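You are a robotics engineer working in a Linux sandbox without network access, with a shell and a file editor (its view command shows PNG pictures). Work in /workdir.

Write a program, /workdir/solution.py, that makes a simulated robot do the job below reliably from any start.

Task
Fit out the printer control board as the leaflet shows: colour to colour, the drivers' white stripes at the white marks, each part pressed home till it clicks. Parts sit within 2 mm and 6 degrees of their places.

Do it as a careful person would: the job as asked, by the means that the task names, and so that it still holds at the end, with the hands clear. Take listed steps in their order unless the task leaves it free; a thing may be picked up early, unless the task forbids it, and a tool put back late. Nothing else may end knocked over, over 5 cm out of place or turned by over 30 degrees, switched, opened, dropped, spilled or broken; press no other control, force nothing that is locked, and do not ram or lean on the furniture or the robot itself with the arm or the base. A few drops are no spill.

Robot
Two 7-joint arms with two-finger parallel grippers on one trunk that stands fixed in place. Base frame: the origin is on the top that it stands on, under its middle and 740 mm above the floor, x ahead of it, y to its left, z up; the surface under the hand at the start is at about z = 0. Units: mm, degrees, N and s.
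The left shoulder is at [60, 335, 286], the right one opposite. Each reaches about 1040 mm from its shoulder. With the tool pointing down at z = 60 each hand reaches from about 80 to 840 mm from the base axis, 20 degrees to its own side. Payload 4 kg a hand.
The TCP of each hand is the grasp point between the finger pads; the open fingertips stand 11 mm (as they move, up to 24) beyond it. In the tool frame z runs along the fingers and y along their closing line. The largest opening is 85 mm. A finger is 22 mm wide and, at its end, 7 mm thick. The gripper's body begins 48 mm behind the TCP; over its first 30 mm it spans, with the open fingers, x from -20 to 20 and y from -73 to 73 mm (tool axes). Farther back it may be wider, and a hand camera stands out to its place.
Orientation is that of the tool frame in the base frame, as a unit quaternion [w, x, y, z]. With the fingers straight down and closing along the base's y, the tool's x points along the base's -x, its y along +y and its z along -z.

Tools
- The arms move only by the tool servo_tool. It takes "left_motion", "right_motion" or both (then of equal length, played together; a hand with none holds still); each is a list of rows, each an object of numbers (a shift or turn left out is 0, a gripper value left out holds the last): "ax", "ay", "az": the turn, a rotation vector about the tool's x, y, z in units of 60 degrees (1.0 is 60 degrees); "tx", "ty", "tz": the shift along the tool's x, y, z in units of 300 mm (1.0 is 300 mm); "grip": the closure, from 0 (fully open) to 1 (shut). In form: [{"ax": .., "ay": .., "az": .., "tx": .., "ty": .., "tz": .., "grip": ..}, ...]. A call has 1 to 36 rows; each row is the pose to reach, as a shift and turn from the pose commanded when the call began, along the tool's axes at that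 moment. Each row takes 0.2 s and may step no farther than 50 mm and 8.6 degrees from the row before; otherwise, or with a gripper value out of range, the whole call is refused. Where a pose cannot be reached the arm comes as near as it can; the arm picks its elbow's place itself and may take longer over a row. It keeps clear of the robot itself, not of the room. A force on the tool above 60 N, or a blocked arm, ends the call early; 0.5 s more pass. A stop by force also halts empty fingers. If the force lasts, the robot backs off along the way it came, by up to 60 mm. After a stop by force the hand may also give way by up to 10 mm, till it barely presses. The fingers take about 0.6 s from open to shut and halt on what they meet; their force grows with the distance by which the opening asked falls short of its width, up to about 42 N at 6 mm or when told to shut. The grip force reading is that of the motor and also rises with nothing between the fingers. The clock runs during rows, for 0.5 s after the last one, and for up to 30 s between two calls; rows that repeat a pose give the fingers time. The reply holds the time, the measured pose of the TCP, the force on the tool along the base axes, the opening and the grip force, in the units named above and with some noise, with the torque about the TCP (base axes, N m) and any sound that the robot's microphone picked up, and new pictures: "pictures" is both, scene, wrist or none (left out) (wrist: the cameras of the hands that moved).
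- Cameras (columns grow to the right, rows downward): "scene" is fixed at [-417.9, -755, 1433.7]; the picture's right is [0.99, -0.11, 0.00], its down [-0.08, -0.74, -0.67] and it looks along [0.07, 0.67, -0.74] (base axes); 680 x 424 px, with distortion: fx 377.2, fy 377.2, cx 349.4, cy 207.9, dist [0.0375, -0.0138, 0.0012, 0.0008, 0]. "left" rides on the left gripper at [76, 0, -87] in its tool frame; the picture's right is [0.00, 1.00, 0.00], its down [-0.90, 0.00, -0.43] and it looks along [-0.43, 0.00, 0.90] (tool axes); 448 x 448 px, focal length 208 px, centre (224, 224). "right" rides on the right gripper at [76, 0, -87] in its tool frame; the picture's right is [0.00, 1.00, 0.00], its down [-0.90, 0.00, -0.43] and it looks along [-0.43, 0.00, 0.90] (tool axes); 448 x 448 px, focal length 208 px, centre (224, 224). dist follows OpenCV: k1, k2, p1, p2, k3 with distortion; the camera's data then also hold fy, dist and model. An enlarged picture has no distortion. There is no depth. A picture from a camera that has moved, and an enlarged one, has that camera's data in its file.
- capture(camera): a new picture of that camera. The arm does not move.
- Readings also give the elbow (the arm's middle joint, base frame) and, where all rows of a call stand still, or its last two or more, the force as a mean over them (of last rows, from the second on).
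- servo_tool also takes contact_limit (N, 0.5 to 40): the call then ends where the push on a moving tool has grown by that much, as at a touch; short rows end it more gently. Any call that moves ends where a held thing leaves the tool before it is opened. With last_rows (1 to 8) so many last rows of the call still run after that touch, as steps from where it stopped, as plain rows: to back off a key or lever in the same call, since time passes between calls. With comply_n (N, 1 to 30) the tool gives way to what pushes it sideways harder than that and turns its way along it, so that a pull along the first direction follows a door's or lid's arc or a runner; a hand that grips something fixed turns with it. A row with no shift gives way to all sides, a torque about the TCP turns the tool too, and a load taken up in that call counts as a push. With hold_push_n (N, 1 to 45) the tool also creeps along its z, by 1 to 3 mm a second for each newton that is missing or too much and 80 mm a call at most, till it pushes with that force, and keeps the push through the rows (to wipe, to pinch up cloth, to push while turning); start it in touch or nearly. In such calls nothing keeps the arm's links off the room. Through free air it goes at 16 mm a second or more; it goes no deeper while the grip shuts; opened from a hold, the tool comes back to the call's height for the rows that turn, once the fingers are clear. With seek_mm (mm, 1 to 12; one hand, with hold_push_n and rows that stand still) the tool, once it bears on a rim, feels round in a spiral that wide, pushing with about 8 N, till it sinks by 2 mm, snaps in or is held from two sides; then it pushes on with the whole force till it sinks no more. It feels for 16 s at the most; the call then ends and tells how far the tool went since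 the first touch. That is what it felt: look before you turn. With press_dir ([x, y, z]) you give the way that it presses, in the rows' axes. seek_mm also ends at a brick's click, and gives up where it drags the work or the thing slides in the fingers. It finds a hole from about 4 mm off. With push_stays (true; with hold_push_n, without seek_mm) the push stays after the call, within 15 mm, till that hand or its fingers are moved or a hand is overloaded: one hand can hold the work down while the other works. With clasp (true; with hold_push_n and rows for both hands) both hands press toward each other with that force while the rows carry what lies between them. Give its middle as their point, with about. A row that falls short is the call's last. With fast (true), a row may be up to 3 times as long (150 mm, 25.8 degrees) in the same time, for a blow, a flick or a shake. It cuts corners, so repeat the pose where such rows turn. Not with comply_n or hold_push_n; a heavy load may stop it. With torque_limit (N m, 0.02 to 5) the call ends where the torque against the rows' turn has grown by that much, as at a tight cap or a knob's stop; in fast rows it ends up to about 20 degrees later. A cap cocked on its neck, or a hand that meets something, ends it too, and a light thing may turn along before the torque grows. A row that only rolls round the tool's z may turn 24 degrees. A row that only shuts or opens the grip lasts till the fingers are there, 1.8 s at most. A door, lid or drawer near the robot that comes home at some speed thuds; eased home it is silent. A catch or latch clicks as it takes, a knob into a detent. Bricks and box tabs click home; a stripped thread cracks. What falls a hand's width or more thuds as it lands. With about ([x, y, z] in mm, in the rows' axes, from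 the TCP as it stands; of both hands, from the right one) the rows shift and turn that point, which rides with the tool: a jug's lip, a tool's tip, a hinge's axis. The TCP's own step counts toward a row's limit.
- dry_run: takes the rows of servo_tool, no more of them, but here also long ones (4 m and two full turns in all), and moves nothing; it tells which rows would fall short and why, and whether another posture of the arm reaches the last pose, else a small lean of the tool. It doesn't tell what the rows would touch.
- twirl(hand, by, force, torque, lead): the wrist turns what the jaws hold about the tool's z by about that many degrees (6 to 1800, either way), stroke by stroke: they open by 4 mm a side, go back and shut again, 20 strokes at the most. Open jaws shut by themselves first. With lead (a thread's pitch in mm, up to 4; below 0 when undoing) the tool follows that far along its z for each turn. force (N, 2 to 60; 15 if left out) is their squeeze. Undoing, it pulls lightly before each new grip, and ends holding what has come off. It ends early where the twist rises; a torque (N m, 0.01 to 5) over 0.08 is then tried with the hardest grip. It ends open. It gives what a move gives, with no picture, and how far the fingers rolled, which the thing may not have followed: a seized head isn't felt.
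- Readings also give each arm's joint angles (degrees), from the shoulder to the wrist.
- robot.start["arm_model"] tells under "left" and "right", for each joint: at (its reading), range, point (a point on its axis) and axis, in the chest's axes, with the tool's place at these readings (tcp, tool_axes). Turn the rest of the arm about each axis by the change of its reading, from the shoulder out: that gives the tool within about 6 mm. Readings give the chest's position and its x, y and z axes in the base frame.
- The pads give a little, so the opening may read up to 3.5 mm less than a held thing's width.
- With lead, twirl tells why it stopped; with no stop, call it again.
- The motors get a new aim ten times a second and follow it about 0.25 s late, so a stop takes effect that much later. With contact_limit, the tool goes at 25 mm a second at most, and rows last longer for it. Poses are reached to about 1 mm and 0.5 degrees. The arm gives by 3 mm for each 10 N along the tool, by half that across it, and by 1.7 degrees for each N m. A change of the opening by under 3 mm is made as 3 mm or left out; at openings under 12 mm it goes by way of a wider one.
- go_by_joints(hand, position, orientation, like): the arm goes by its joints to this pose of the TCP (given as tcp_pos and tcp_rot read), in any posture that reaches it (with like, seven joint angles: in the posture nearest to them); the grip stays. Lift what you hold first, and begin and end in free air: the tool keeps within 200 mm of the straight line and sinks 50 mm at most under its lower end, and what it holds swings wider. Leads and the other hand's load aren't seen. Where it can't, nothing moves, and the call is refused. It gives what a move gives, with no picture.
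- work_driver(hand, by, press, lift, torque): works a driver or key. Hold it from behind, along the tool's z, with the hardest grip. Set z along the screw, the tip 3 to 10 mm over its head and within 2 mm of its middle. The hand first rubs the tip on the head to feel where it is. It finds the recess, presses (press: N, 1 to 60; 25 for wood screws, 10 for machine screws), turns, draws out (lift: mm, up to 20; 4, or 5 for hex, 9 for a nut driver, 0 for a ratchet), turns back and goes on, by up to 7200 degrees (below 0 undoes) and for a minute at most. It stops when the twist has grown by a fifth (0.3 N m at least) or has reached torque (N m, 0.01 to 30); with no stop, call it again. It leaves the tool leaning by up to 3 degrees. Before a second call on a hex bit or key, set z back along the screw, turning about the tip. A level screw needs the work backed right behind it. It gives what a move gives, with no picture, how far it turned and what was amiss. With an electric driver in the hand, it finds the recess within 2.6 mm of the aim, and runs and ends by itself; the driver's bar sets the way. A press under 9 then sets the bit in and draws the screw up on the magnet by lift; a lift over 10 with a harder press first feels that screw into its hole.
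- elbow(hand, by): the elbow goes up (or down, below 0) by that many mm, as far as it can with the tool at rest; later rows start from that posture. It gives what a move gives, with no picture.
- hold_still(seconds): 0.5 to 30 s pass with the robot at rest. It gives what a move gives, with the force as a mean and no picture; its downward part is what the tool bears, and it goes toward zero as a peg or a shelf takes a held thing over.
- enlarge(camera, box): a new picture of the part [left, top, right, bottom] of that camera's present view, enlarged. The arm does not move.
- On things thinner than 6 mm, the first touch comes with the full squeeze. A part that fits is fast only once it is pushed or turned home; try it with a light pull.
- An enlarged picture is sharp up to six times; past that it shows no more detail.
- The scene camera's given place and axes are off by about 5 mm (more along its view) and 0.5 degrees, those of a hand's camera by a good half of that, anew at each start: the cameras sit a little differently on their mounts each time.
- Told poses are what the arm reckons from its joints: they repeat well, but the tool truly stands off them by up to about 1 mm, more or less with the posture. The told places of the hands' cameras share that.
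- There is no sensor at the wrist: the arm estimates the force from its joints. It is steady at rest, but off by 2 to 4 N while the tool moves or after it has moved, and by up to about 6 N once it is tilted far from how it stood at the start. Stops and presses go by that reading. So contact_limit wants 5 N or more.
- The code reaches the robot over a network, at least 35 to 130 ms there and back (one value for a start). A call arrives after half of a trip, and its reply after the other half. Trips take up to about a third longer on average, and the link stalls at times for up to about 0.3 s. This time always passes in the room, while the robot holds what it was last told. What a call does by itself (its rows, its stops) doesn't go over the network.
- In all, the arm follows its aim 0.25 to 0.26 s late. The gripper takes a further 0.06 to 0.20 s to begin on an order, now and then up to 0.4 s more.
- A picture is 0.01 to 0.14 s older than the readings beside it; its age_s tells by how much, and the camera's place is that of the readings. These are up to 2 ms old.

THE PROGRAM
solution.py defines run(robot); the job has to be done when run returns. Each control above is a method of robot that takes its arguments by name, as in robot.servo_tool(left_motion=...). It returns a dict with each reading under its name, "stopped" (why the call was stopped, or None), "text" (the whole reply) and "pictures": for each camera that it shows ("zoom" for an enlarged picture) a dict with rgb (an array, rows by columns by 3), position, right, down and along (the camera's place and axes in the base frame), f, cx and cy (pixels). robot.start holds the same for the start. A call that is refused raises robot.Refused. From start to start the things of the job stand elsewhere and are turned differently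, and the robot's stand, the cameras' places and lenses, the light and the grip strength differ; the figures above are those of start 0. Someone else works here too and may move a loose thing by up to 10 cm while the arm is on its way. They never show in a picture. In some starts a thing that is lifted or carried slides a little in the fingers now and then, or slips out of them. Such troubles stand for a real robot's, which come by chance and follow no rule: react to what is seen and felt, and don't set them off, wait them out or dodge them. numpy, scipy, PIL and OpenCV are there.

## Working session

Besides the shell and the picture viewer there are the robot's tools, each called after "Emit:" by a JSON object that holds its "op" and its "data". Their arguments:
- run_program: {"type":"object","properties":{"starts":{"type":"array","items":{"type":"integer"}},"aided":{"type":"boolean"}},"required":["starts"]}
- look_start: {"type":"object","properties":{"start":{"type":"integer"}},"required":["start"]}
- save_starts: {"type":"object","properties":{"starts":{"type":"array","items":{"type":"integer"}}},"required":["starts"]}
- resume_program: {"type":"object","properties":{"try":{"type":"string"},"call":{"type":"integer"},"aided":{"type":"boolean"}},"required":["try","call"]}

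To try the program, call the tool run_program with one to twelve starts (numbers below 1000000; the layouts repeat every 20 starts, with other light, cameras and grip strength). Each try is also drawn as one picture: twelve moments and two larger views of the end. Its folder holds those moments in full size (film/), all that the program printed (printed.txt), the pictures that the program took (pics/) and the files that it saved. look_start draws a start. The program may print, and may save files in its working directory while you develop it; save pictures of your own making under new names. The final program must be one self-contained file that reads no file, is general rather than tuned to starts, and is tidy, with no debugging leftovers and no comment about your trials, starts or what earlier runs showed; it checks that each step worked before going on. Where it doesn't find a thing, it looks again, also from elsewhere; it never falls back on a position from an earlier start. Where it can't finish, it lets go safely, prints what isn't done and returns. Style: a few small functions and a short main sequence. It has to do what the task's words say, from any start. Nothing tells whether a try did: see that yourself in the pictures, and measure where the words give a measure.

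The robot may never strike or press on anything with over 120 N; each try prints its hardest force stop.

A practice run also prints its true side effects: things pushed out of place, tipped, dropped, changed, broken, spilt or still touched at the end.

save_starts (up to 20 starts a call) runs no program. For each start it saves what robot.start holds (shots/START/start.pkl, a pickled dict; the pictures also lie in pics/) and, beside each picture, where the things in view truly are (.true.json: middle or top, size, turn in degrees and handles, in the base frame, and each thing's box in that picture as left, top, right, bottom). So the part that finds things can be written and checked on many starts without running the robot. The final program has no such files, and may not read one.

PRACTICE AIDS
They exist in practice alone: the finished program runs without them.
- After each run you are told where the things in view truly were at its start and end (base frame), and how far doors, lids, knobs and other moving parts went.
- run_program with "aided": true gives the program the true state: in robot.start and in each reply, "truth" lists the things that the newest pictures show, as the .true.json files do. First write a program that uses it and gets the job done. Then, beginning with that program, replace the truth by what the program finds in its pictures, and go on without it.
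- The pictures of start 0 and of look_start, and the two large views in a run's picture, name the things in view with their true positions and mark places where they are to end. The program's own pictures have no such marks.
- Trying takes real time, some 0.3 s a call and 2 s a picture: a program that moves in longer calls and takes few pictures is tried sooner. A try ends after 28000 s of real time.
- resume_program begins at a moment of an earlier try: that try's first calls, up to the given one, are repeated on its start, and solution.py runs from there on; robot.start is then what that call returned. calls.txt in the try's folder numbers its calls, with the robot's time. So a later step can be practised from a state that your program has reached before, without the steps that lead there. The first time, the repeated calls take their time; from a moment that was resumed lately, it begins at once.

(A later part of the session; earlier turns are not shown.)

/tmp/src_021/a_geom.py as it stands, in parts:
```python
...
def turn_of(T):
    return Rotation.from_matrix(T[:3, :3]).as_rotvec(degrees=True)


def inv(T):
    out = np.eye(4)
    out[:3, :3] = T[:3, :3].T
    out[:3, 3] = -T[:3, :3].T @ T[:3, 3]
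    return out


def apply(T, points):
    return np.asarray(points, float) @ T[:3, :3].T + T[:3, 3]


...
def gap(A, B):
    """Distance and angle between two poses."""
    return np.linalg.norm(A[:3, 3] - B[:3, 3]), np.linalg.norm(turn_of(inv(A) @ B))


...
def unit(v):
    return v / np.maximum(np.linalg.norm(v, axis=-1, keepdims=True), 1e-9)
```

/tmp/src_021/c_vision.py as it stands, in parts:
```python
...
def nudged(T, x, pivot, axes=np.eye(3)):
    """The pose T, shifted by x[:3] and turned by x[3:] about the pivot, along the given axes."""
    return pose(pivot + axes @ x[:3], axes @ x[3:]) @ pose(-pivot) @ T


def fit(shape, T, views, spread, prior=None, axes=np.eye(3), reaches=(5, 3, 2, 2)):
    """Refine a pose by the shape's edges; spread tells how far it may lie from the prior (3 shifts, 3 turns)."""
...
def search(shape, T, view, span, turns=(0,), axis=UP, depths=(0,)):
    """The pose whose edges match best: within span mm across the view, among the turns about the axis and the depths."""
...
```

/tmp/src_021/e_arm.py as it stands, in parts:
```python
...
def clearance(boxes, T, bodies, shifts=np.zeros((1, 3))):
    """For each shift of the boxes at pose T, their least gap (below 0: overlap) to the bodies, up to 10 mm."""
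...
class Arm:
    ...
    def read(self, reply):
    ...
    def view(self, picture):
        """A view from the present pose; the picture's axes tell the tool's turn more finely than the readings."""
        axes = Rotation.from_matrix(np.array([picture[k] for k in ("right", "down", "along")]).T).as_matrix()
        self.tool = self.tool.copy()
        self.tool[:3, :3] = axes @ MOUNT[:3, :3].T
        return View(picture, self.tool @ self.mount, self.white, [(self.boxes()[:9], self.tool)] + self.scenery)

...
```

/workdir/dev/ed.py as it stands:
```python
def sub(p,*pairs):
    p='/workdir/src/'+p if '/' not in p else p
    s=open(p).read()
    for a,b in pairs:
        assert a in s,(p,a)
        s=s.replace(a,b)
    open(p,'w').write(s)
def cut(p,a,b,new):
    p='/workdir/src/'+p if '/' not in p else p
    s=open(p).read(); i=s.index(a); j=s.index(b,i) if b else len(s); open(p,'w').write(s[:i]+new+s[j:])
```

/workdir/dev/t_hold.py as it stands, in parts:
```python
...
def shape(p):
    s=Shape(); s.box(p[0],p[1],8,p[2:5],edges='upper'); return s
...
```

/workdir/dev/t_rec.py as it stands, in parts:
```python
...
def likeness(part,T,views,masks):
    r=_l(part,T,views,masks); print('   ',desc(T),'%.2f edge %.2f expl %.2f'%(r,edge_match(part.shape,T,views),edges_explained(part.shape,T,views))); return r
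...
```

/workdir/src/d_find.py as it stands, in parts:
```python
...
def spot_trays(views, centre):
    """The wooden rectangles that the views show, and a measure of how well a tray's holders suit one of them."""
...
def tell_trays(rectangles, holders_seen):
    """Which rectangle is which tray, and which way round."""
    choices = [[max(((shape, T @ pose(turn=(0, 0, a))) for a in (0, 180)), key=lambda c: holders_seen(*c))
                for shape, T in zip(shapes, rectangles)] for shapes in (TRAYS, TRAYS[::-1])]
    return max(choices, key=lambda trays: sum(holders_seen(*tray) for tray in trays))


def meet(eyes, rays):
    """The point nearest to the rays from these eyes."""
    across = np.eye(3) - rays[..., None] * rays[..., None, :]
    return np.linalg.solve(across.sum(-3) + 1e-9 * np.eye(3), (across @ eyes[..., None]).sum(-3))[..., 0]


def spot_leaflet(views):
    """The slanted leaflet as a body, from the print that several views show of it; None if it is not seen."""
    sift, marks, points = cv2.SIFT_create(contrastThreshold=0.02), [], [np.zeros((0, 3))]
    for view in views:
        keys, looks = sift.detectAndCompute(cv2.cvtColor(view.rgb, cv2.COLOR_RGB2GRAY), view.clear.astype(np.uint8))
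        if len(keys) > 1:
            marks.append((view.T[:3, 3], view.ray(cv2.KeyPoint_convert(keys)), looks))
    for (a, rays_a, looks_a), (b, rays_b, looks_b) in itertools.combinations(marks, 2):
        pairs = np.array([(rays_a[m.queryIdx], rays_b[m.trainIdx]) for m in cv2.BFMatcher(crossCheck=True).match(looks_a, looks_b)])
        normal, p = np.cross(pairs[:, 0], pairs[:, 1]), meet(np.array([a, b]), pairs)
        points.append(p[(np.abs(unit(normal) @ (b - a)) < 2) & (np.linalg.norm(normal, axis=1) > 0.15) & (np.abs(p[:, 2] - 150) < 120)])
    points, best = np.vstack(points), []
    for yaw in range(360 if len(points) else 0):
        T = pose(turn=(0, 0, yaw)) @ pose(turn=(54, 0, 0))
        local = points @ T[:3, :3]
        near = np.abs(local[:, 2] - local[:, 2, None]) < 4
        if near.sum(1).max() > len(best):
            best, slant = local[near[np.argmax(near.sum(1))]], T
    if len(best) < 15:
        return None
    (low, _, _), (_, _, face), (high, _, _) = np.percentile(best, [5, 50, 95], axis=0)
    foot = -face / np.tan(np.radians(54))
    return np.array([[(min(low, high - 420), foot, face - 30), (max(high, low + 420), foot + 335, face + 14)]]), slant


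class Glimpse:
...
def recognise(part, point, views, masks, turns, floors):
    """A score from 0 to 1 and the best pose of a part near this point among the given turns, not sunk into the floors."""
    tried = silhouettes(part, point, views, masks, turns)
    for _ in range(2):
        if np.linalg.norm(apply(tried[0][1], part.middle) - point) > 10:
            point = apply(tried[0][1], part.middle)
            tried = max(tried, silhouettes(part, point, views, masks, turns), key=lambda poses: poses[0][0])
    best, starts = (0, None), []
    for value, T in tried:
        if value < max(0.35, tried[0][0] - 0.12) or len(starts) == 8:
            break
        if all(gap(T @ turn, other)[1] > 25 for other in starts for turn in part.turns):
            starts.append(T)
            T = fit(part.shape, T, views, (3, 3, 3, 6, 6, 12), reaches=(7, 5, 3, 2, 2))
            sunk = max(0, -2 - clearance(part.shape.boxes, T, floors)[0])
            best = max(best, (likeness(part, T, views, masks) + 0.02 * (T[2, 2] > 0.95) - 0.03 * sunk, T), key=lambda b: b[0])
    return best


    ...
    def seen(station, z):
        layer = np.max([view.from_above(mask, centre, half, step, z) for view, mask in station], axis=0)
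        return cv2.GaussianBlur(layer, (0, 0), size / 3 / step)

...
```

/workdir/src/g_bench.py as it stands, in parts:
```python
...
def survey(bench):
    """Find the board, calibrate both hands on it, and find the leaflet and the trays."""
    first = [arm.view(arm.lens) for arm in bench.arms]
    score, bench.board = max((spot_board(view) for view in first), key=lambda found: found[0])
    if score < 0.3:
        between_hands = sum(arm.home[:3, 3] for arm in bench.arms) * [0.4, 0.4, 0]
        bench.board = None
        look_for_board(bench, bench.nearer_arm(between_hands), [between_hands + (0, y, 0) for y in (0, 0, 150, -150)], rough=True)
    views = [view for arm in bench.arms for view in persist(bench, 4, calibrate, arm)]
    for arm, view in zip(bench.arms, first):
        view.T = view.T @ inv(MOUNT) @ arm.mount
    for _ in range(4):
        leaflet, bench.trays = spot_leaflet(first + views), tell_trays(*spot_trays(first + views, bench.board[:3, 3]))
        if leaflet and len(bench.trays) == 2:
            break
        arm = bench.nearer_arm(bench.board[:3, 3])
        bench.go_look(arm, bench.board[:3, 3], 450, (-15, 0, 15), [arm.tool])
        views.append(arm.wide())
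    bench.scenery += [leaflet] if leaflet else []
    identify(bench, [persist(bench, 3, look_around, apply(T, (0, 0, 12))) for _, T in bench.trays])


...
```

```bash
cd /workdir; cat dev/dbg.py dev/dbg2.py dev/dbg3.py dev/load.py dev/ed.py dev/top.py dev/t_rec.py dev/t_look.py dev/t_leaf2.py
```

```text
import json, pickle, time, builtins
np.set_printoptions(precision=2,suppress=True,linewidth=170)
_log=open('log.txt','w')
def log(*a): builtins.print(*a,file=_log,flush=True)
_n=[0]
def save(name,v,*things):
    _n[0]+=1; name=f'{_n[0]:03d}_'+name.replace(' ','_')
    pickle.dump(dict(v.__dict__,soft=None,hsv=None,clear=None,ridges=None,extra=LAST.pop('extra',None),things=[T for s,T in things]),open(name+'.pkl','wb'))
    im=cv2.resize(np.ascontiguousarray(v.rgb[:,:,::-1]),None,fx=2,fy=2,interpolation=cv2.INTER_CUBIC)
    for (s,T),c in zip(things,[(255,0,255),(0,255,255),(255,255,0)]*9):
        for u in v.outline(s,T)[1]: cv2.circle(im,tuple(np.round((u*2+.5)*16).astype(int)),18,c,-1,cv2.LINE_AA,4)
    cv2.imwrite(name+'.jpg',im); return name
_play=Arm.play
def play(self,poses,opening=None,**o):
    ok=_play(self,poses,opening,**o)
    if not ok and not o: log('PLAY FAILED',self.side,station(poses[-1]),station(self.tool),self.joints,self.force)
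    return ok
Arm.play=play
_sw=Arm.swing
def sw(self,*a):
    j=self.joints; ok=_sw(self,*a); log('  swing',self.side,np.array(a).round(),ok,j.round()); return ok
Arm.swing=sw
_rd=Arm.read; ELB={}; LAST={}
def rd(self,reply):
    _rd(self,reply); ELB.setdefault(self.side,[]).append(np.r_[self.elbow,self.joints,self.tool[:3,3]]); LAST['t']=reply['t']
    if reply.get('stopped') and 'as much as was asked' not in str(reply['stopped']): log('    STOPPED',reply['stopped'],'t',reply['t'])
    if reply.get('heard'): log('    HEARD',reply['heard'],'t',reply['t'])
Arm.read=rd
def elbows():
    for k,v in ELB.items(): log('elbow',k,np.min(v,0)[:10].round(),np.max(v,0)[:10].round())
def _sb(self,*a): Exception.__init__(self,*a); log('SETBACK',*a,'t',LAST['t'])
Setback.__init__=_sb
def state(bench): return dict(board=bench.board,trays=[(TRAYS.index(s),T) for s,T in bench.trays],scenery=bench.scenery,parts={p.name:p.T for p in bench.parts},mounts=[a.mount for a in bench.arms],sags=[a.sag for a in bench.arms])
_id=identify
def identify(bench,looks):
    miss=bench.missing(); t=time.process_time()
    _n[0]+=1; pickle.dump(dict(state(bench),looks=[(c,[[dict(v.__dict__,soft=None,hsv=None,clear=None,ridges=None) for v in s] for s in st]) for c,st in looks]),open(f'{_n[0]:03d}_look.pkl','wb'))
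    _id(bench,looks)
    log('identify',_n[0],[(c.round(),[len(s) for s in st]) for c,st in looks],'%.0fs'%(time.process_time()-t),'missing',[p.name for p in bench.missing()])
    for p in miss:
        if p.T is not None: log('    found',p.name,p.centre().round(1),'up',p.T[2,:3],'yaw %.0f'%np.degrees(np.arctan2(p.T[1,0],p.T[0,0])))
_rec=recognise
def recognise(part,point,*a):
    r=_rec(part,point,*a)
    if r[0]>.45: log('      try',part.name,point.round(),'%.2f'%r[0])
    return r
_fr=feel_rim
def feel_rim(b,a): s=_fr(b,a); log('sag',a.side,'%.2f'%s,(inv(MOUNT)@a.mount)[:3,3]); return s
_sib=sight_board
def sight_board(b,a,*k): r=_sib(b,a,*k); log('  sight',a.side,'%.2f'%r[1],station(b.board@DOWN)[:4]); return r


def _wrap(name, before=None, after=None):
    f=globals()[name]
    def g(*a,**k):
        s=before(*a,**k) if before else None
        r=f(*a,**k)
        if after: after(r,s,*a,**k)
        return r
    globals()[name]=g
def off(A,B): D=inv(A)@B; return np.r_[D[:3,3],turn_of(D)].round(1)+0
def show(g): return f"{g.arm.side:5} {'final' if g.final else 'REST '} cost {g.cost:.2f} axis {g.axis} open+{g.opening-g.width:.0f} touch {int(g.touch)} start {station(g.start@g.G).round()[:6]+0} goal {station(g.goal@g.G).round()[:6]+0}"
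T0=time.time()
def _fp(b,p): LAST['part']=p; log('==',p.name,'t',LAST['t'],'real %.0f'%(time.time()-T0)); pickle.dump(state(b),open(f"state_{b.parts.index(p):02d}.pkl",'wb'))
_wrap('fit_part',_fp)
_wrap('plan',lambda *a: time.time(),lambda r,s,b,p: log(' plan',show(r) if r else 'NO WAY','%.0fs'%(time.time()-s)))
def _loc(r,s,b,p,T,v,span): log('  locate',save('loc '+p.name,v,(p.shape,r[0]),(BOARD,b.board),*b.trays),off(T,r[0]),'match %.2f like %.2f'%(r[1],b.likeness(p,r[0],v)),'twin %.2f'%b.likeness(p,r[0]@pose(turn=(0,0,180)),v) if len(p.turns)==1 else '')
_wrap('locate',None,_loc)
_wrap('track_trays',lambda b,v: list(b.trays),lambda r,s,b,v: [log('  tray',off(x[1],y[1])[[0,1,5]]) for x,y in zip(s,b.trays) if x[1] is not y[1]])
_wrap('lower',None,lambda r,s,arm,T,*a: log('  lower %.1f'%r,(arm.tool-T)[:2,3].round(1),'stop' if arm.reply['stopped'] else ''))
_wrap('drag_clear',None,lambda r,s,b,p: log('  DRAGGED to',p.last_seen))
_wrap('pick',None,lambda r,s,b,g: log('  picked w %.1f of %.1f'%(g.arm.width,g.width)))
def _th(r,s,arm,v):
    p=arm.grasp.part; log('  held',(apply(arm.held,p.middle)-apply(s,p.middle)).round(1)+0,turn_of(arm.held@inv(s)).round(1)+0,'match %.2f'%edge_match(p.shape,arm.tool@arm.held,[v]),'w',arm.width); LAST['held']=(p.shape,arm.tool@arm.held); LAST['extra']=dict(name=p.name,tool=arm.tool,prior=s,width=arm.grasp.width,mount=arm.mount)
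_wrap('track_held',lambda arm,v: arm.held,_th)
_wrap('hang_lower',lambda arm,by: arm.held,lambda r,s,arm,by: log('  HANG %.1f'%by,(arm.held-s)[:3,3].round(1)))
def _tb(r,s,b,v,span):
    n=save('aim',v,(BOARD,b.board),LAST.pop('held')) if 'held' in LAST else ''
    log('  board',n,r,off(s,b.board)[[0,1,2,5]],'match %.2f'%edge_match(BOARD,b.board,[v]))
_wrap('track_board',lambda b,v,s: b.board,_tb)
def _pu(r,s,b,arm,rest,limit,depth):
    p=LAST["part"]
    h=(arm.tool@arm.held)[2,3]-p.seat[2,3] if arm.grasp else arm.tool[2,3]-p.seat[2,3]-p.top-tip_length(0)
    log('  push',limit,'from %.1f'%(h+s[0]-arm.tool[2,3]),s[1].round(),'to %.1f'%h,(arm.force-rest).round(),'clicked' if b.clicked() else '','w',arm.width)
_wrap('push',lambda b,arm,rest,*a: (arm.tool[2,3],arm.force-rest),_pu)
_wrap('wrong_way_round',None,lambda r,s,b,p,T,v: len(p.turns)==1 and p.inserted and log('  way round',save('way '+p.name,v,(p.shape,T)),r,'%.2f %.2f'%(b.likeness(p,T,v),b.likeness(p,T@pose(turn=(0,0,180)),v))))
_adv=advance
def advance(b,p):
    try: _adv(b,p)
    except b.robot.Refused as e: log('REFUSED',e); raise
_run=run
def run(robot):
    try: _run(robot)
    finally:
        elbows(); log('END t',LAST['t'],'real %.0f'%(time.time()-T0))
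        L=open('log.txt').read(); print('setbacks',L.count('SETBACK'),'refused',L.count('REFUSED'),'snaps',L.count('snap'),'gave up',L.count('GAVE UP'),L.splitlines()[-1])


cv2.setNumThreads(1)
TRUTH={}; CUR={}
def tname(p): return {'driver':p.colour+' stepper driver','heatsink':p.colour+' heat sink','radio module':'radio module','fan bridge':'fan bridge'}.get(p.kind,p.name)
class Proxy:
    def __init__(s,r): s.r=r; s.start=r.start; s.Refused=r.Refused; s.note(r.start); s.spent={}
    def note(s,reply):
        for t in reply.get('truth') or []:
            t=dict({'yaw':0,'tilt':0},**t); o=TRUTH.get(t['name']); c=np.array(t['centre'])
            if o and t['name']!=CUR.get('name') and (np.abs(c-o['centre']).max()>2.5 or (abs(wrap(t['yaw']-o['yaw']))>4 and t['tilt']<45)):
                log('    MOVED',t['name'],o['centre'],o['yaw'],o['tilt'],'->',t['centre'],t['yaw'],t['tilt'],'t',o['t'],reply.get('t'))
            TRUTH[t['name']]=dict(t,t=reply.get('t'))
    def __getattr__(s,k):
        f=getattr(s.r,k)
        def g(**a):
            t=time.time(); r=f(**a); e=s.spent.setdefault(k,[0,0]); e[0]+=1; e[1]+=time.time()-t; s.note(r); return r
        return g
def terr(p,T,frame=np.eye(4)):
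    t=TRUTH.get(tname(p))
    return '' if not t else f"TRUE {((np.array(t['centre'])-apply(T,p.middle))@frame[:3,:3]).round(1)+0} yaw {t['yaw']:.0f} tilt {t['tilt']}/{np.degrees(np.arccos(np.clip(T[2,2],-1,1))):.0f}"
def _th3(r,s,arm,v):
    p=arm.grasp.part
    if TRUTH: log('       ',terr(p,arm.tool@arm.held,arm.tool)); LAST['extra']['truth']=TRUTH.get(tname(p))
_wrap('track_held',None,_th3)
_wrap('locate',None,lambda r,s,b,p,*a: TRUTH and log('       ',terr(p,r[0])))
_fit3=fit_part; _adv3=advance
def advance(b,p):
    CUR['n']+=1
    if CUR['n']>10 or time.time()-T0>6000: raise KeyError
    _adv3(b,p)
def fit_part(b,p):
    CUR.update(name=tname(p),n=0)
    try: _fit3(b,p)
    except (Setback,KeyError): log('GAVE UP',p.name)
_run3=run
def run(robot):
    robot=Proxy(robot)
    try: _run3(robot)
    finally: log('spent',{k:(v[0],round(v[1])) for k,v in robot.spent.items()},'cpu %.0f'%time.process_time(),'rss',__import__('resource').getrusage(0).ru_maxrss//1024)
import glob as _g
for _f in sorted(_g.glob('/workdir/src/[a-z]_*.py')): exec(compile(open(_f).read(),_f,'exec'))
import pickle,json,time,sys,glob
np.set_printoptions(precision=2,suppress=True,linewidth=170)
class Rb: pass
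def fake(s):
    r=Rb(); r.start=pickle.load(open(f'/workdir/shots/{s}/start.pkl','rb')); return r
def truth(s): return {t['name']:t for c in ('left','right','scene') for t in json.load(open(f'/workdir/shots/{s}/pics/000_{c}.true.json'))['things']}
def overlay(v,*things,scale=2):
    im=cv2.resize(np.ascontiguousarray(v.rgb[:,:,::-1]),None,fx=scale,fy=scale,interpolation=cv2.INTER_CUBIC)
    for (s,T),c in zip(things,[(255,0,255),(0,255,255),(255,255,0)]*9):
        for u in v.outline(s,T)[1]: cv2.circle(im,tuple(np.round(((u+.5)*scale-.5)*16).astype(int)),16,c,-1,cv2.LINE_AA,4)
    return im
def old(name,X=np.eye(4)):
    p=json.load(open(name+'.json')); p['rgb']=cv2.imread(name+'.png')[:,:,::-1]
    t=np.array(p['tool']); t[:3,:3]=Rotation.from_matrix(np.array([p[k] for k in('right','down','along')]).T).as_matrix()@MOUNT[:3,:3].T
    v=View(p,t@MOUNT@X,np.ones(3),[(hand_boxes(p['width'])[:9],t)]); v.tool=t; return v
def pk(name,white=np.ones(3)):
    d=pickle.load(open(name,'rb')); v=View(dict(rgb=d['rgb'],f=d['f'],cx=d['c'][0]+.5,cy=d['c'][1]+.5),d['T'],d.get('white',white),d.get('screens') or d['blockers'][:1]); v.things=d['things']; v.extra=d.get('extra'); return v
def mkview(d):
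    return View(dict(rgb=d['rgb'],f=d['f'],cx=d['c'][0]+.5,cy=d['c'][1]+.5),d['T'],d['white'],d.get('screens') or d['blockers'][:1])
def load_state(f,s=None):
    d=pickle.load(open(f,'rb')); s=int(f.split('_start')[1].split('/')[0])%20
    b=Bench(fake(s)); b.board=d['board']; b.trays=[(TRAYS[i],T) for i,T in d['trays']]; b.scenery+=d['scenery']
    for p in b.parts: p.T=d['parts'][p.name]
    b.P={p.name:p for p in b.parts}; b.d=d
    if 'stations' in d: b.stations=[[mkview(v) for v in s] for s in d['stations']]
    return b
def sub(p,*pairs):
    p='/workdir/src/'+p if '/' not in p else p
    s=open(p).read()
    for a,b in pairs:
        assert a in s,(p,a)
        s=s.replace(a,b)
    open(p,'w').write(s)
def cut(p,a,b,new):
    p='/workdir/src/'+p if '/' not in p else p
    s=open(p).read(); i=s.index(a); j=s.index(b,i) if b else len(s); open(p,'w').write(s[:i]+new+s[j:])
exec(open('dev/load.py').read())
def top(b,c,half=130,px=440,extra=()):
    im=np.full((px,px,3),255,np.uint8); s=px/2/half
    def P(p): return np.round(np.c_[px/2-(p[:,1]-c[1])*s,px/2-(p[:,0]-c[0])*s]).astype(np.int32)
    def draw(boxes,T,col,fill=False):
        for bx in boxes:
            h=cv2.convexHull(P(apply(T,corners(bx[None]))))
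            cv2.fillConvexPoly(im,h,col) if fill else cv2.polylines(im,[h],True,col,1,cv2.LINE_AA)
    for sh,T in b.trays: draw(sh.boxes[:1],T,(150,200,230),True); draw(sh.boxes[1:],T,(0,0,0),True)
    draw(BOARD.boxes,b.board,(90,90,90))
    for bx,T in b.scenery: draw(bx,T,(200,0,200))
    C=dict(red=(0,0,255),green=(0,160,0),blue=(255,0,0),yellow=(0,200,200),orange=(0,128,255),purple=(200,0,150),teal=(160,160,0))
    for p in b.parts:
        if b.part_pose(p) is not None: draw(p.shape.boxes,b.part_pose(p),C[p.colour])
    for bx,T in extra: draw(bx,T,(80,80,80))
    for a in b.arms:
        d=unit(a.shoulder[:2]-c[:2]); cv2.arrowedLine(im,(px//2,px//2),(int(px/2-d[1]*60),int(px/2-d[0]*60)),(0,0,0) if a.side=='left' else (0,0,200),1,cv2.LINE_AA)
    return im
def ld(f):
    b=load_state(f); n=int(f[-6:-4])
    for p in b.parts[:n]: p.inserted=p.done=True
    return b,b.parts[n]
if __name__=='__main__':
    ims=[]
    for f in sys.argv[1:]:
        b,p=ld(f); ims.append(top(b,p.centre(),100 if p.radius<30 else 300)); print(f,p.centre(),p.T[:3,:3].round(2).tolist(),b.board[:3,3],yaw_of(b.board@DOWN))
    while len(ims)%2: ims.append(ims[0]*0)
    cv2.imwrite('dev/m.png',np.vstack([np.hstack(ims[i:i+2]) for i in range(0,len(ims),2)]))
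exec(open('dev/load.py').read())
# t_rec.py look.pkl 'part name' [any]
b=load_state(sys.argv[1]); p=b.P[sys.argv[2]]; p.T=None
looks=[(c,[[mkview(v) for v in s] for s in st]) for c,st in b.d['looks']]
_l=likeness; _s=silhouettes
def desc(T): return f"{apply(T,p.middle).round(1)} up {T[2,:3].round(1)} z-> {T[:3,2].round(1)}"
def likeness(part,T,views,masks):
    r=_l(part,T,views,masks); print('   ',desc(T),'%.2f edge %.2f expl %.2f'%(r,edge_match(part.shape,T,views),edges_explained(part.shape,T,views))); return r
def silhouettes(part,point,*a):
    r=_s(part,point,*a); print('spot',point)
    for v,T in r[:6]: print('  sil %.2f'%v,desc(T))
    return r
for look in looks[-1:]:
    for seen in itertools.islice(sightings_of(b,p,(any_turns if len(sys.argv)>3 else resting_turns)(p),*look),1): print('=> %.2f'%seen[0])
exec(open('dev/load.py').read())
cv2.setNumThreads(1)
# usage: t_look.py rundir... : identify again from the survey's looks, against the truth of the start
_rec=recognise
def recognise(part,point,*a):
    r=_rec(part,point,*a); S.setdefault(part.name,[]).append(round(r[0],2)); return r
def tname(p): return {'driver':p.colour+' stepper driver','heatsink':p.colour+' heat sink','radio module':'radio module','fan bridge':'fan bridge'}.get(p.kind,p.name)
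for run in sys.argv[1:]:
    S={}; b=load_state(run+'/001_look.pkl'); t=truth(int(run.split('_start')[1])%20)
    looks=b.d.get('looks') or [(d['centre'],d['stations']) for d in (b.d,pickle.load(open(run+'/002_look.pkl','rb')))]
    looks=[(c,[[mkview(v) for v in s] for s in st]) for c,st in looks]
    for c,st in looks:
        for s in st:
            for v in s: v.screens=v.screens[:1]+b.scenery
    t0=time.process_time(); identify(b,looks); print(run,'%.0fs'%(time.process_time()-t0))
    for p in b.parts:
        k=t.get(tname(p))
        if p.T is None: print('  MISSING',p.name,S.get(p.name)); continue
        e=np.abs(p.centre()-k['centre']).max() if k else 0; tilt=np.degrees(np.arccos(np.clip(p.T[2,2],-1,1)))
        if e>2.5 or k and abs(tilt-k.get('tilt',0))>8 or max(S[p.name])<0.68: print('  ',p.name,p.centre(),k and k['centre'],'tilt %.0f'%tilt,k and k.get('tilt'),sorted(S[p.name])[::-1][:4])
exec(open('dev/load.py').read())
cv2.setNumThreads(1)
import inspect,os
src=open('src/d_find.py').read(); a=src.index('def spot_leaflet'); b=src.index('class Glimpse')
exec(src[a:b].replace('    if len(best) <','    INFO[:]=[len(points),len(best),np.ptp(np.percentile(best,[10,90],axis=0),axis=0)[:2].round() if len(best) else 0]\n    if len(best) <'))
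INFO=[]
def views(run):
    d=pickle.load(open(run+'/state_00.pkl','rb')); out=[]
    for k,side in enumerate(('left','right')):
        fs=sorted(glob.glob(f'{run}/pics/*_{side}.json'))[:3]
        for f in fs:
            p=json.load(open(f)); p['rgb']=cv2.imread(f[:-4]+'png')[:,:,::-1]
            C=pose(p['position']); C[:3,:3]=Rotation.from_matrix(np.array([p[k] for k in('right','down','along')]).T).as_matrix()
            tool=shifted(C@inv(MOUNT),-d['sags'][k]*UP); out.append(View(p,tool@d['mounts'][k],np.ones(3),[(hand_boxes(85)[:9],tool)]))
    return out,d
for run in sys.argv[1:]:
    vs,d=views(run); r=spot_leaflet(vs,*([d['board'][:3,3]] if spot_leaflet.__code__.co_argcount>1 else []))
    if r is None: print(run[5:],INFO,None); continue
    bx,S=r; print(run[5:],INFO,'yaw %.0f'%np.degrees(np.arctan2(S[1,0],S[0,0])),[apply(S,c).round().tolist()[:2] for c in corners(bx)[[1,5]]])
```

```bash
cd /workdir; cp -r src /tmp/src_022; cat > /tmp/e1.py <<'E'
exec(open('/workdir/dev/ed.py').read())
sub('d_find.py',('''def spot_leaflet(views):
    """The slanted leaflet as a body, from the print that several views show of it; None if it is not seen."""''','''def spot_leaflet(views, board):
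    """The slanted leaflet behind the board as a body, from the print that several views show of it; None if it is not seen."""'''),
('''        near = np.abs(local[:, 2] - local[:, 2, None]) < 4
''','''        near = (np.abs(local[:, 2] - local[:, 2, None]) < 4) & (local[:, 2] < min(0, board @ T[:3, 2]) - 60)
'''),('len(best) < 15','len(best) < 30'))
sub('g_bench.py',('''        leaflet, bench.trays = spot_leaflet(first + views), tell_trays(*spot_trays(first + views, bench.board[:3, 3]))
''','''        leaflet = spot_leaflet(first + views, bench.board[:3, 3])
        bench.trays = tell_trays(*spot_trays(first + views, bench.board[:3, 3]))
'''))
E
python3 /tmp/e1.py; time python3 dev/t_leaf2.py runs/02[012]*; ls runs/022_start12/pics | head -40
```

```text
020_start0 [71, 47, array([182.,  44.])] yaw -93 [[490.0, 211.0], [455.0, -443.0]]
020_start16 [211, 156, array([96., 56.])] yaw -93 [[448.0, 126.0], [411.0, -575.0]]
020_start2 [177, 136, array([186.,  39.])] yaw -90 [[489.0, 134.0], [489.0, -505.0]]
020_start3 [149, 107, array([144.,  41.])] yaw -96 [[479.0, 67.0], [416.0, -531.0]]
020_start4 [257, 196, array([202.,  51.])] yaw -96 [[502.0, 210.0], [441.0, -364.0]]
020_start5 [408, 281, array([166.,  41.])] yaw -93 [[476.0, 366.0], [443.0, -264.0]]
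020_start7 [138, 123, array([187.,  43.])] yaw -83 [[424.0, 12.0], [502.0, -622.0]]
020_start9 [229, 158, array([156.,  40.])] yaw -83 [[427.0, 358.0], [507.0, -288.0]]
021_start1 [291, 197, array([170.,  48.])] yaw -86 [[412.0, 142.0], [456.0, -488.0]]
021_start10 [209, 143, array([129.,  57.])] yaw -96 [[462.0, 397.0], [389.0, -295.0]]
021_start11 [90, 54, array([181.,  25.])] yaw -89 [[454.0, 349.0], [466.0, -299.0]]
021_start12 [100, 72, array([173.,  37.])] yaw -93 [[500.0, 343.0], [466.0, -305.0]]
021_start3 [108, 60, array([151.,  24.])] yaw -97 [[482.0, 44.0], [401.0, -610.0]]
021_start5 [370, 247, array([166.,  42.])] yaw -93 [[476.0, 362.0], [443.0, -264.0]]
021_start6 [341, 280, array([176.,  47.])] yaw -90 [[459.0, 360.0], [459.0, -296.0]]
021_start8 [304, 219, array([178.,  56.])] yaw -90 [[429.0, 367.0], [429.0, -279.0]]
022_start12 [25, 13, array([112.,  30.])] None
022_start14 [100, 61, array([133.,  81.])] yaw -99 [[488.0, 130.0], [379.0, -560.0]]
022_start15 [117, 84, array([208.,  28.])] yaw -97 [[521.0, -44.0], [447.0, -649.0]]
022_start16 [225, 170, array([174.,  57.])] yaw -94 [[453.0, 126.0], [407.0, -530.0]]
022_start17 [212, 159, array([208.,  28.])] yaw -90 [[466.0, 342.0], [466.0, -263.0]]
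022_start18 [370, 271, array([236.,  54.])] yaw -87 [[415.0, 72.0], [444.0, -486.0]]
022_start19 [81, 58, array([229.,  48.])] yaw -79 [[416.0, 131.0], [532.0, -467.0]]
022_start3 [130, 104, array([149.,  39.])] yaw -98 [[490.0, 68.0], [395.0, -607.0]]
022_start7 [120, 98, array([194.,  37.])] yaw -83 [[424.0, 10.0], [502.0, -621.0]]
000_left.json
000_left.png
000_right.json
000_right.png
000_scene.json
000_scene.png
007_zoom.json
007_zoom.png
008_left.json
008_left.png
016_zoom.json
016_zoom.png
017_left.json
017_left.png
022_zoom.json
022_zoom.png
023_left.json
023_left.png
027_zoom.json
027_zoom.png
028_left.json
028_left.png
034_zoom.json
034_zoom.png
038_zoom.json
038_zoom.png
052_zoom.json
052_zoom.png
053_right.json
053_right.png
058_zoom.json
058_zoom.png
059_right.json
059_right.png
063_zoom.json
063_zoom.png
064_right.json
064_right.png
070_zoom.json
070_zoom.png
real	0m11.001s
user	0m10.836s
sys	0m0.297s
```

```bash
cd /workdir; python3 - <<'E'
import cv2,numpy as np,glob
fs=['000_left','008_left','017_left','023_left','028_left','000_right','053_right','059_right','064_right']
fs+= [f.split('/')[-1][:-4] for f in sorted(glob.glob('runs/022_start12/pics/*_right.png'))[4:5]]
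ims=[cv2.resize(cv2.imread(f'runs/022_start12/pics/{f}.png'),(320,320),interpolation=cv2.INTER_AREA) for f in fs]
cv2.imwrite('dev/m.png',np.vstack([np.hstack(ims[:5]),np.hstack(ims[5:])]))
E
```

```text
(no output)
```

View /workdir/dev/m.png

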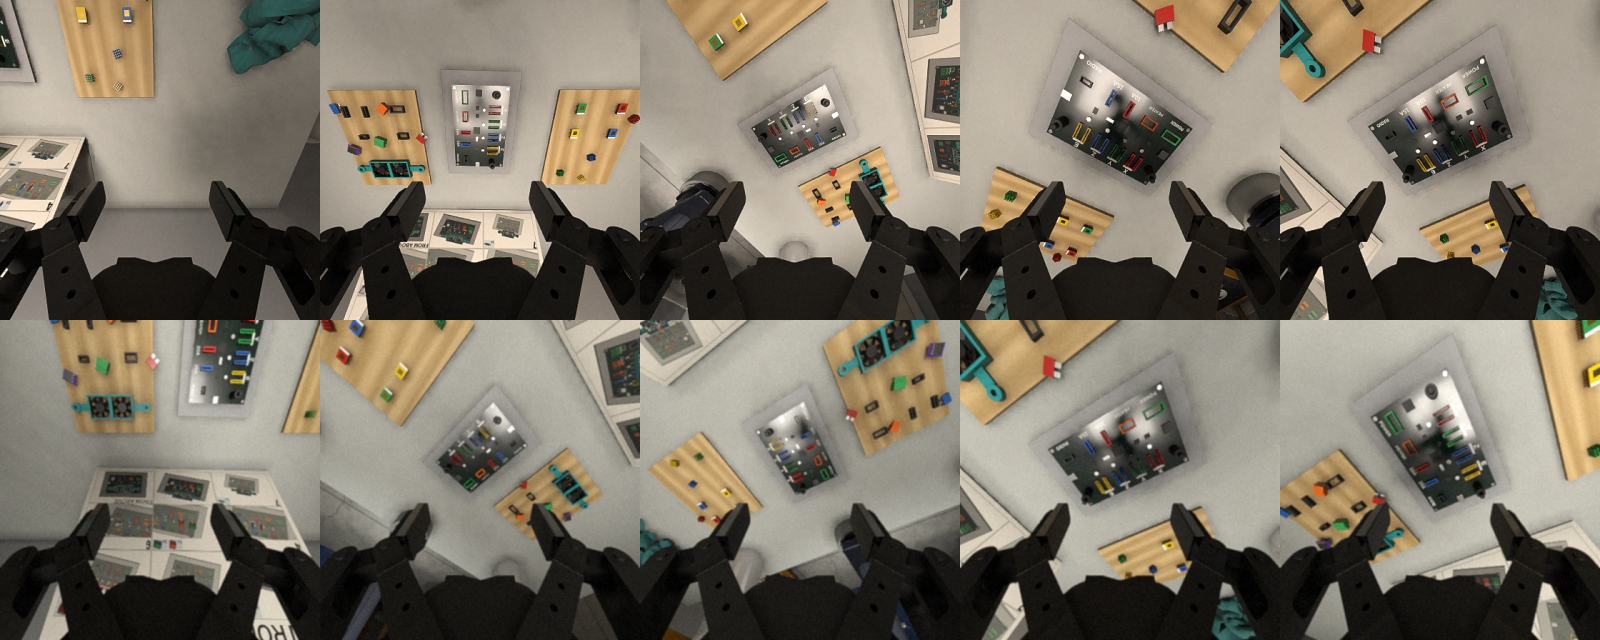

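```bash
cd /workdir; python3 dev/t_rec.py runs/022_start15/046_look.pkl 'red fuse'; python3 dev/t_rec.py runs/022_start15/001_look.pkl 'red fuse'; python3 dev/t_rec.py runs/022_start15/001_look.pkl 'teal fan bridge';  python3 dev/t_look.py runs/022_start15; ls runs/02*/*look.pkl | wc -l
```

```text
spot [ 319.69 -465.21   14.  ]
  sil 0.84 [ 318.5 -462.    12.9] up [-1.  0.  0.] z-> [ 0.7 -0.7  0. ]
  sil 0.83 [ 323.2 -467.3   10.4] up [-1.  0.  0.] z-> [-0.7  0.7  0. ]
  sil 0.82 [ 317.9 -462.5   12.9] up [-1.  0.  0.] z-> [ 0.8 -0.6  0. ]
  sil 0.80 [ 318.8 -461.7   12. ] up [0. 1. 0.] z-> [ 0.6 -0.8  0. ]
  sil 0.80 [ 323.5 -466.7   13.2] up [-1.  0.  0.] z-> [-0.8  0.6  0. ]
  sil 0.80 [ 323.2 -467.3   10.4] up [0. 1. 0.] z-> [-0.7  0.7  0. ]
    [ 319.5 -461.8   12.9] up [-1.  0. -0.] z-> [ 0.7 -0.7 -0. ] 0.64 edge 0.47 expl 0.61
    [ 323.2 -467.2   10.6] up [-1.  0.  0.] z-> [-0.7  0.7  0. ] 0.70 edge 0.50 expl 0.77
    [ 319.7 -461.3   11.9] up [-0.1  1.   0. ] z-> [ 0.7 -0.7  0. ] 0.59 edge 0.36 expl 0.66
    [ 323.5 -467.1    8. ] up [ 0.  1. -0.] z-> [-0.7  0.7 -0. ] 0.55 edge 0.28 expl 0.58
    [ 321.6 -467.9   11.5] up [-0.  1. -0.] z-> [-0.2  1.  -0. ] 0.50 edge 0.17 expl 0.55
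    [ 317.8 -463.3   10.9] up [-0.  1.  0.] z-> [ 0.9 -0.4  0. ] 0.53 edge 0.22 expl 0.59
    [ 321.5 -460.9   10.6] up [0. 1. 0.] z-> [ 0.1 -1.   0. ] 0.50 edge 0.18 expl 0.57
    [ 324.2 -465.1   12.1] up [ 0.  1. -0.] z-> [-1.   0.1 -0. ] 0.47 edge 0.15 expl 0.53
=> 0.70
spot [ 221.68 -480.16   14.  ]
  sil 0.59 [ 220.5 -475.    13.2] up [-1.  0.  0.] z-> [ 0.1 -1.   0. ]
  sil 0.56 [ 220.2 -479.7    6.2] up [0. 0. 1.] z-> [0. 0. 1.]
  sil 0.56 [ 220.2 -479.7    6.2] up [0. 0. 1.] z-> [0. 0. 1.]
  sil 0.58 [ 221.2 -474.7   12.8] up [-1.  0.  0.] z-> [-0.1 -1.   0. ]
  sil 0.58 [ 221.8 -481.7   12. ] up [-1.  0.  0.] z-> [-0.1  1.   0. ]
  sil 0.57 [ 218.6 -477.8   11. ] up [0. 1. 0.] z-> [ 0.9 -0.5  0. ]
    [ 221.3 -475.    10.9] up [-1.  0.  0.] z-> [ 0. -1.  0.] 0.52 edge 0.36 expl 0.60
    [ 220.6 -479.6    5.8] up [ 0. -0.  1.] z-> [-0. -0.  1.] 0.34 edge 0.12 expl 0.34
    [ 221.7 -481.5   11.2] up [-1. -0. -0.] z-> [-0.  1. -0.] 0.56 edge 0.49 expl 0.61
    [ 219.  -478.    10.3] up [-0.  1. -0.] z-> [ 0.8 -0.5 -0. ] 0.36 edge 0.12 expl 0.39
    [ 225.  -482.    15.4] up [-0.  1.  0.] z-> [-0.  1.  0.] 0.40 edge 0.21 expl 0.43
    [ 221.5 -482.8    8.2] up [-0.  1.  0.] z-> [-0.7  0.7  0. ] 0.39 edge 0.15 expl 0.46
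    [ 224.9 -475.1   15.3] up [0.  1.  0.1] z-> [ 0.  -1.   0.1] 0.37 edge 0.16 expl 0.41
    [ 220.  -479.1   15.3] up [ 0.1  0.  -1. ] z-> [ 0.   0.1 -1. ] 0.39 edge 0.13 expl 0.50
=> 0.56
spot [ 369.68 -496.16    6.  ]
  sil 0.68 [ 369.5 -495.1   20.4] up [0. 0. 1.] z-> [0. 0. 1.]
  sil 0.67 [ 369.5 -495.1   20.4] up [0. 0. 1.] z-> [0. 0. 1.]
  sil 0.63 [ 369.5 -495.1   20.4] up [0. 0. 1.] z-> [0. 0. 1.]
  sil 0.60 [ 368.1 -493.2   20.8] up [0. 0. 1.] z-> [0. 0. 1.]
  sil 0.59 [ 369.5 -495.1   20.4] up [0. 0. 1.] z-> [0. 0. 1.]
  sil 0.55 [ 369.5 -495.1   20.4] up [0. 0. 1.] z-> [0. 0. 1.]
spot [ 369.55 -495.12   20.37]
  sil 0.61 [ 369.5 -495.1   20.4] up [0. 0. 1.] z-> [0. 0. 1.]
  sil 0.61 [ 369.5 -495.1   20.4] up [0. 0. 1.] z-> [0. 0. 1.]
  sil 0.59 [ 369.5 -495.1   20.4] up [0. 0. 1.] z-> [0. 0. 1.]
  sil 0.56 [ 369.5 -495.1   20.4] up [0. 0. 1.] z-> [0. 0. 1.]
  sil 0.54 [ 369.5 -495.1   20.4] up [0. 0. 1.] z-> [0. 0. 1.]
  sil 0.52 [ 369.5 -495.1   20.4] up [0. 0. 1.] z-> [0. 0. 1.]
    [ 369.5 -494.2   18.7] up [-0.   0.1  1. ] z-> [-0.1 -0.   1. ] 0.46 edge 0.37 expl 0.36
=> 0.48
runs/022_start15 54s
   red heatsink [372.66 -31.8   16.04] [372.0, -32.0, 14.0] tilt 71 0 [np.float64(0.59), np.float64(0.58), np.float64(0.55), np.float64(0.54)]
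   red fuse [ 220.69 -481.72   12.17] [221.0, -482.0, 11.0] tilt 104 90 [np.float64(0.56), np.float64(0.55), np.float64(0.43), np.float64(0.4)]
  MISSING teal fan bridge [np.float64(0.48), np.float64(0.48)]
512
```

```bash
cd /workdir; cat > /tmp/e2.py <<'E'
exec(open('/workdir/dev/ed.py').read())
cut('d_find.py','    best, starts = (0, None), []\n    for value, T in tried:','def likeness','''    starts = []
    for value, T in tried:
        if value > max(0.35, tried[0][0] - 0.12) and len(starts) < 8 and all(
                gap(T @ turn, other)[1] > 25 for other in starts for turn in part.turns):
            starts.append(T)

    def refined(T, reaches):
        T = fit(part.shape, T, views, (3, 3, 3, 6, 6, 12), reaches=reaches)
        sunk = max(0, -2 - clearance(part.shape.boxes, T, floors)[0])
        return likeness(part, T, views, masks) + 0.02 * (T[2, 2] > 0.95) - 0.03 * sunk, T

    fits = sorted(((*refined(T, (7, 5, 3, 2, 2)), T) for T in starts), key=lambda found: -found[0])
    again = [refined(by_edges(part, T, views), (3, 2, 2)) for score, _, T in fits[:3] if score > 0.4]
    return max([found[:2] for found in fits] + again, key=lambda found: found[0], default=(0, None))


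def by_edges(part, T, views):
    """The pose shifted and turned about the vertical to where the edges in each view put the part."""
    seen = [search(part.shape, T, view, 3 + part.radius / 20, np.arange(-2, 3) * 35 / part.radius) for view in views]
    eyes, middle = np.array([view.T[:3, 3] for view in views]), apply(T, part.middle)
    found = meet(eyes, unit(np.array([apply(S, part.middle) for S in seen]) - eyes))
    return nudged(T, np.r_[found - middle, np.mean([turn_of(S @ inv(T)) for S in seen], axis=0)], middle)


''')
E
python3 /tmp/e2.py; python3 dev/t_rec.py runs/022_start15/046_look.pkl 'red fuse' | grep -v sil; python3 dev/t_rec.py runs/022_start15/001_look.pkl 'red fuse'| grep -v sil; python3 dev/t_rec.py runs/022_start15/001_look.pkl 'teal fan bridge'| grep -v sil;  python3 dev/t_look.py runs/022_start15
```

```text
spot [ 319.69 -465.21   14.  ]
    [ 319.5 -461.8   12.9] up [-1.  0. -0.] z-> [ 0.7 -0.7 -0. ] 0.64 edge 0.47 expl 0.61
    [ 323.2 -467.2   10.6] up [-1.  0.  0.] z-> [-0.7  0.7  0. ] 0.70 edge 0.50 expl 0.77
    [ 319.7 -461.3   11.9] up [-0.1  1.   0. ] z-> [ 0.7 -0.7  0. ] 0.59 edge 0.36 expl 0.66
    [ 323.5 -467.1    8. ] up [ 0.  1. -0.] z-> [-0.7  0.7 -0. ] 0.55 edge 0.28 expl 0.58
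    [ 321.6 -467.9   11.5] up [-0.  1. -0.] z-> [-0.2  1.  -0. ] 0.50 edge 0.17 expl 0.55
    [ 317.8 -463.3   10.9] up [-0.  1.  0.] z-> [ 0.9 -0.4  0. ] 0.53 edge 0.22 expl 0.59
    [ 321.5 -460.9   10.6] up [0. 1. 0.] z-> [ 0.1 -1.   0. ] 0.50 edge 0.18 expl 0.57
    [ 324.2 -465.1   12.1] up [ 0.  1. -0.] z-> [-1.   0.1 -0. ] 0.47 edge 0.15 expl 0.53
    [ 323.1 -467.1   10.5] up [-1.  0.  0.] z-> [-0.7  0.7  0. ] 0.70 edge 0.49 expl 0.76
    [ 318.5 -462.7   10.6] up [-1. -0. -0.] z-> [ 0.7 -0.7 -0. ] 0.80 edge 0.73 expl 0.81
    [ 317.8 -463.8    5.3] up [-0.  1.  0.] z-> [ 0.6 -0.8  0. ] 0.47 edge 0.23 expl 0.51
=> 0.80
spot [ 221.68 -480.16   14.  ]
    [ 221.3 -475.    10.9] up [-1.  0.  0.] z-> [ 0. -1.  0.] 0.52 edge 0.36 expl 0.60
    [ 220.6 -479.6    5.8] up [ 0. -0.  1.] z-> [-0. -0.  1.] 0.34 edge 0.12 expl 0.34
    [ 221.7 -481.5   11.2] up [-1. -0. -0.] z-> [-0.  1. -0.] 0.56 edge 0.49 expl 0.61
    [ 219.  -478.    10.3] up [-0.  1. -0.] z-> [ 0.8 -0.5 -0. ] 0.36 edge 0.12 expl 0.39
    [ 225.  -482.    15.4] up [-0.  1.  0.] z-> [-0.  1.  0.] 0.40 edge 0.21 expl 0.43
    [ 221.5 -482.8    8.2] up [-0.  1.  0.] z-> [-0.7  0.7  0. ] 0.39 edge 0.15 expl 0.46
    [ 224.9 -475.1   15.3] up [0.  1.  0.1] z-> [ 0.  -1.   0.1] 0.37 edge 0.16 expl 0.41
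    [ 220.  -479.1   15.3] up [ 0.1  0.  -1. ] z-> [ 0.   0.1 -1. ] 0.39 edge 0.13 expl 0.50
    [ 221.  -481.6   10.5] up [-1. -0. -0.] z-> [-0.  1. -0.] 0.62 edge 0.64 expl 0.64
    [ 220.9 -475.1   10.4] up [-1.  0. -0.] z-> [ 0. -1. -0.] 0.54 edge 0.41 expl 0.61
=> 0.62
spot [ 369.68 -496.16    6.  ]
spot [ 369.55 -495.12   20.37]
    [ 369.5 -494.2   18.7] up [-0.   0.1  1. ] z-> [-0.1 -0.   1. ] 0.46 edge 0.37 expl 0.36
    [ 368.1 -494.5   14.5] up [-0. -0.  1.] z-> [ 0. -0.  1.] 0.62 edge 0.66 expl 0.55
=> 0.64
runs/022_start15 73s
   red fuse [ 221.03 -481.62   10.5 ] [221.0, -482.0, 11.0] tilt 90 90 [np.float64(0.62), np.float64(0.4), np.float64(0.4)]
   teal fan bridge [ 368.08 -494.6    14.  ] [368.0, -495.0, 14.0] tilt 0 0 [np.float64(0.64)]
```

```bash
cd /workdir; mkdir -p /tmp/w1 && cp -r src dev /tmp/w1/ && sed -i "s#/workdir/src#/tmp/w1/src#" /tmp/w1/dev/load.py && cd /tmp/w1 && (ls -d /workdir/runs/02[012]* | grep -v 022_start12 | xargs -P1 -n4 env OMP_NUM_THREADS=1 python3 dev/t_look.py > /tmp/look_new.txt 2>&1 &) ; cd /workdir; grep -n "blue fuse" -A60 runs/022_start19/log.txt | sed -n '/== blue fuse/,+70p' | cut -c1-200 | head -90
```

```text
330:== blue fuse t 946.1 real 1525
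331- plan left  REST  cost 2.55 axis 1 open+10 touch 1 start [ 322. -328.   34.   99.    0.   10.] goal [334.  64.  34.  30.   0.  10.] 81s
332-  swing right [-65. 250. 450. 180.] True [  45.   16.    5.  140.   -3.   24. -129.]
333-  swing left [-70. 480. 260. 208.] True [  8.  -8.   0.  87.   0. 100.   2.]
334-  locate 054_loc_blue_fuse [ 0.  -0.3 -0.2 -0.1  0.   0. ] match 0.84 like 0.76 
335-        TRUE [0.6 0.6 0.5] yaw -79 tilt 90/90
336-  tray [ 0.2  0.3 -0.1]
337-  lower -1.2 [-0.2 -0.6] 
338-  picked w 18.8 of 19.0
339-  lower 0.1 [ 0.7 -0.1] stop
340- plan left  REST  cost 1.27 axis 1 open+10 touch 1 start [ 330.   62.   33. -150.    0.    0.] goal [ 330.   62.   33. -150.    0.    0.] 69s
341-  locate 055_loc_blue_fuse [ 0.  -0.6  0.9 -0.1  0.   0. ] match 0.69 like 0.77 
342-        TRUE [-0.6  0.5 -0.5] yaw 66 tilt 90/90
343-  lower -1.3 [ 0.1 -0.2] 
344-  picked w 18.8 of 19.0
345-  lower -0.2 [ 0.2 -0.4] stop
346- plan left  REST  cost 1.27 axis 1 open+10 touch 1 start [ 330.   62.   33. -150.    0.    0.] goal [ 330.   62.   33. -150.    0.    0.] 47s
347-  locate 056_loc_blue_fuse [ 0.  -0.7  0.1 -0.1  0.   0. ] match 0.69 like 0.77 
348-        TRUE [0.1 0.1 0.5] yaw -150 tilt 90/90
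349-  lower -1.2 [-0.1  0.1] 
350-  picked w 18.8 of 19.0
351-  lower 0.4 [ 0.1 -0. ] stop
352- plan left  REST  cost 1.27 axis 1 open+10 touch 1 start [ 330.   62.   33. -150.    0.    0.] goal [ 330.   62.   33. -150.    0.    0.] 48s
353-  locate 057_loc_blue_fuse [ 0.  -0.3  0.2 -0.1  0.   0. ] match 0.68 like 0.79 
354-        TRUE [0.2 0.7 0.5] yaw -150 tilt 90/90
355-  lower -1.2 [-0.2  0.1] 
356-  picked w 18.8 of 19.0
357-  lower 1.0 [ 0.  -0.6] stop
358- plan left  REST  cost 1.27 axis 1 open+10 touch 1 start [ 330.   62.   33. -150.    0.    0.] goal [ 330.   62.   33. -150.    0.    0.] 41s
359-  locate 058_loc_blue_fuse [ 0.  -0.7  0.4  0.6  0.   0. ] match 0.70 like 0.78 
360-        TRUE [-0.2 -0.1  0.5] yaw -151 tilt 90/90
361-  lower -1.2 [-0.3  0. ] 
362-  picked w 19.1 of 19.0
363-  lower 0.8 [0.  0.2] stop
364- plan left  REST  cost 1.27 axis 1 open+10 touch 1 start [ 330.   62.   33. -150.    0.    0.] goal [ 330.   62.   33. -150.    0.    0.] 52s
365-  locate 059_loc_blue_fuse [ 0.   0.1 -0.2  1.   0.   0. ] match 0.69 like 0.78 
366-        TRUE [-0.3 -0.4  0.5] yaw -151 tilt 90/90
367-  lower -1.5 [-0.3 -0.5] 
368-  picked w 18.8 of 19.0
369-  lower -0.4 [ 0.2 -0.2] stop
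370- plan left  REST  cost 1.27 axis 1 open+10 touch 1 start [ 330.   62.   33. -150.    0.    0.] goal [ 330.   62.   33. -150.    0.    0.] 50s
371-  locate 060_loc_blue_fuse [ 0.  -0.6  0.3  0.   0.   0. ] match 0.68 like 0.78 
372-        TRUE [-0.1 -0.1  0.5] yaw -150 tilt 90/90
373-  lower -1.2 [ 0.3 -0.1] 
374-  picked w 18.8 of 19.0
375-  lower -0.1 [ 0.1 -0.1] stop
376- plan left  REST  cost 1.27 axis 1 open+10 touch 1 start [ 330.   62.   33. -150.    0.    0.] goal [ 330.   62.   33. -150.    0.    0.] 39s
377-  locate 061_loc_blue_fuse [ 0.  -0.2 -0.1  0.3  0.   0. ] match 0.68 like 0.75 
378-        TRUE [-0.5 -0.2  0.5] yaw -150 tilt 90/90
379-  lower -1.2 [0.2 0.1] 
380-  picked w 18.8 of 19.0
381-  lower -0.3 [0.5 0.4] stop
382- plan left  REST  cost 1.27 axis 1 open+10 touch 1 start [ 330.   62.   33. -150.    0.    0.] goal [ 330.   62.   33. -150.    0.    0.] 49s
383-  locate 062_loc_blue_fuse [ 0.  -0.2  0.5  0.3  0.   0. ] match 0.69 like 0.78 
384-        TRUE [0.  0.5 0.5] yaw -150 tilt 90/90
385-  lower -1.4 [ 0.6 -0.5] 
386-  picked w 18.8 of 19.0
387-  lower 0.0 [-0.1 -0. ] stop
388- plan left  REST  cost 1.27 axis 1 open+10 touch 1 start [ 330.   62.   33. -150.    0.    0.] goal [ 330.   62.   33. -150.    0.    0.] 48s
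389-  locate 063_loc_blue_fuse [ 0.  -0.7 -0.6 -0.4  0.   0. ] match 0.70 like 0.78 
390-        TRUE [-0.3  0.3  0.5] yaw -150 tilt 90/90
--
394:GAVE UP blue fuse
395-== green terminal block t 1506.4 real 2559
396- plan right final cost 3.85 axis 0 open+10 touch 1 start [ 244. -333.   33.   91.    0.  -45.] goal [ 267. -103.   45.   -2.    0.   45.] 4s
397-  swing left [ -9. 250. 450. 180.] True [ 61.  29.  22. 117. -18.  37. -57.]
398-  swing right [ 17. 330. 260.  32.] True [-62.  -8.   3.  87.   0. 100.   0.]
399-  locate 064_loc_green_terminal_block [-0.2  0.  -0.4  0.   0.   0. ] match 0.80 like 0.80 twin 0.67
400-        TRUE [0.5 0.  0.5] yaw 1 tilt 90/90
401-  tray [ 0.  -0.2  0. ]
402-  lower -0.8 [ 0.1 -0.5] 
```

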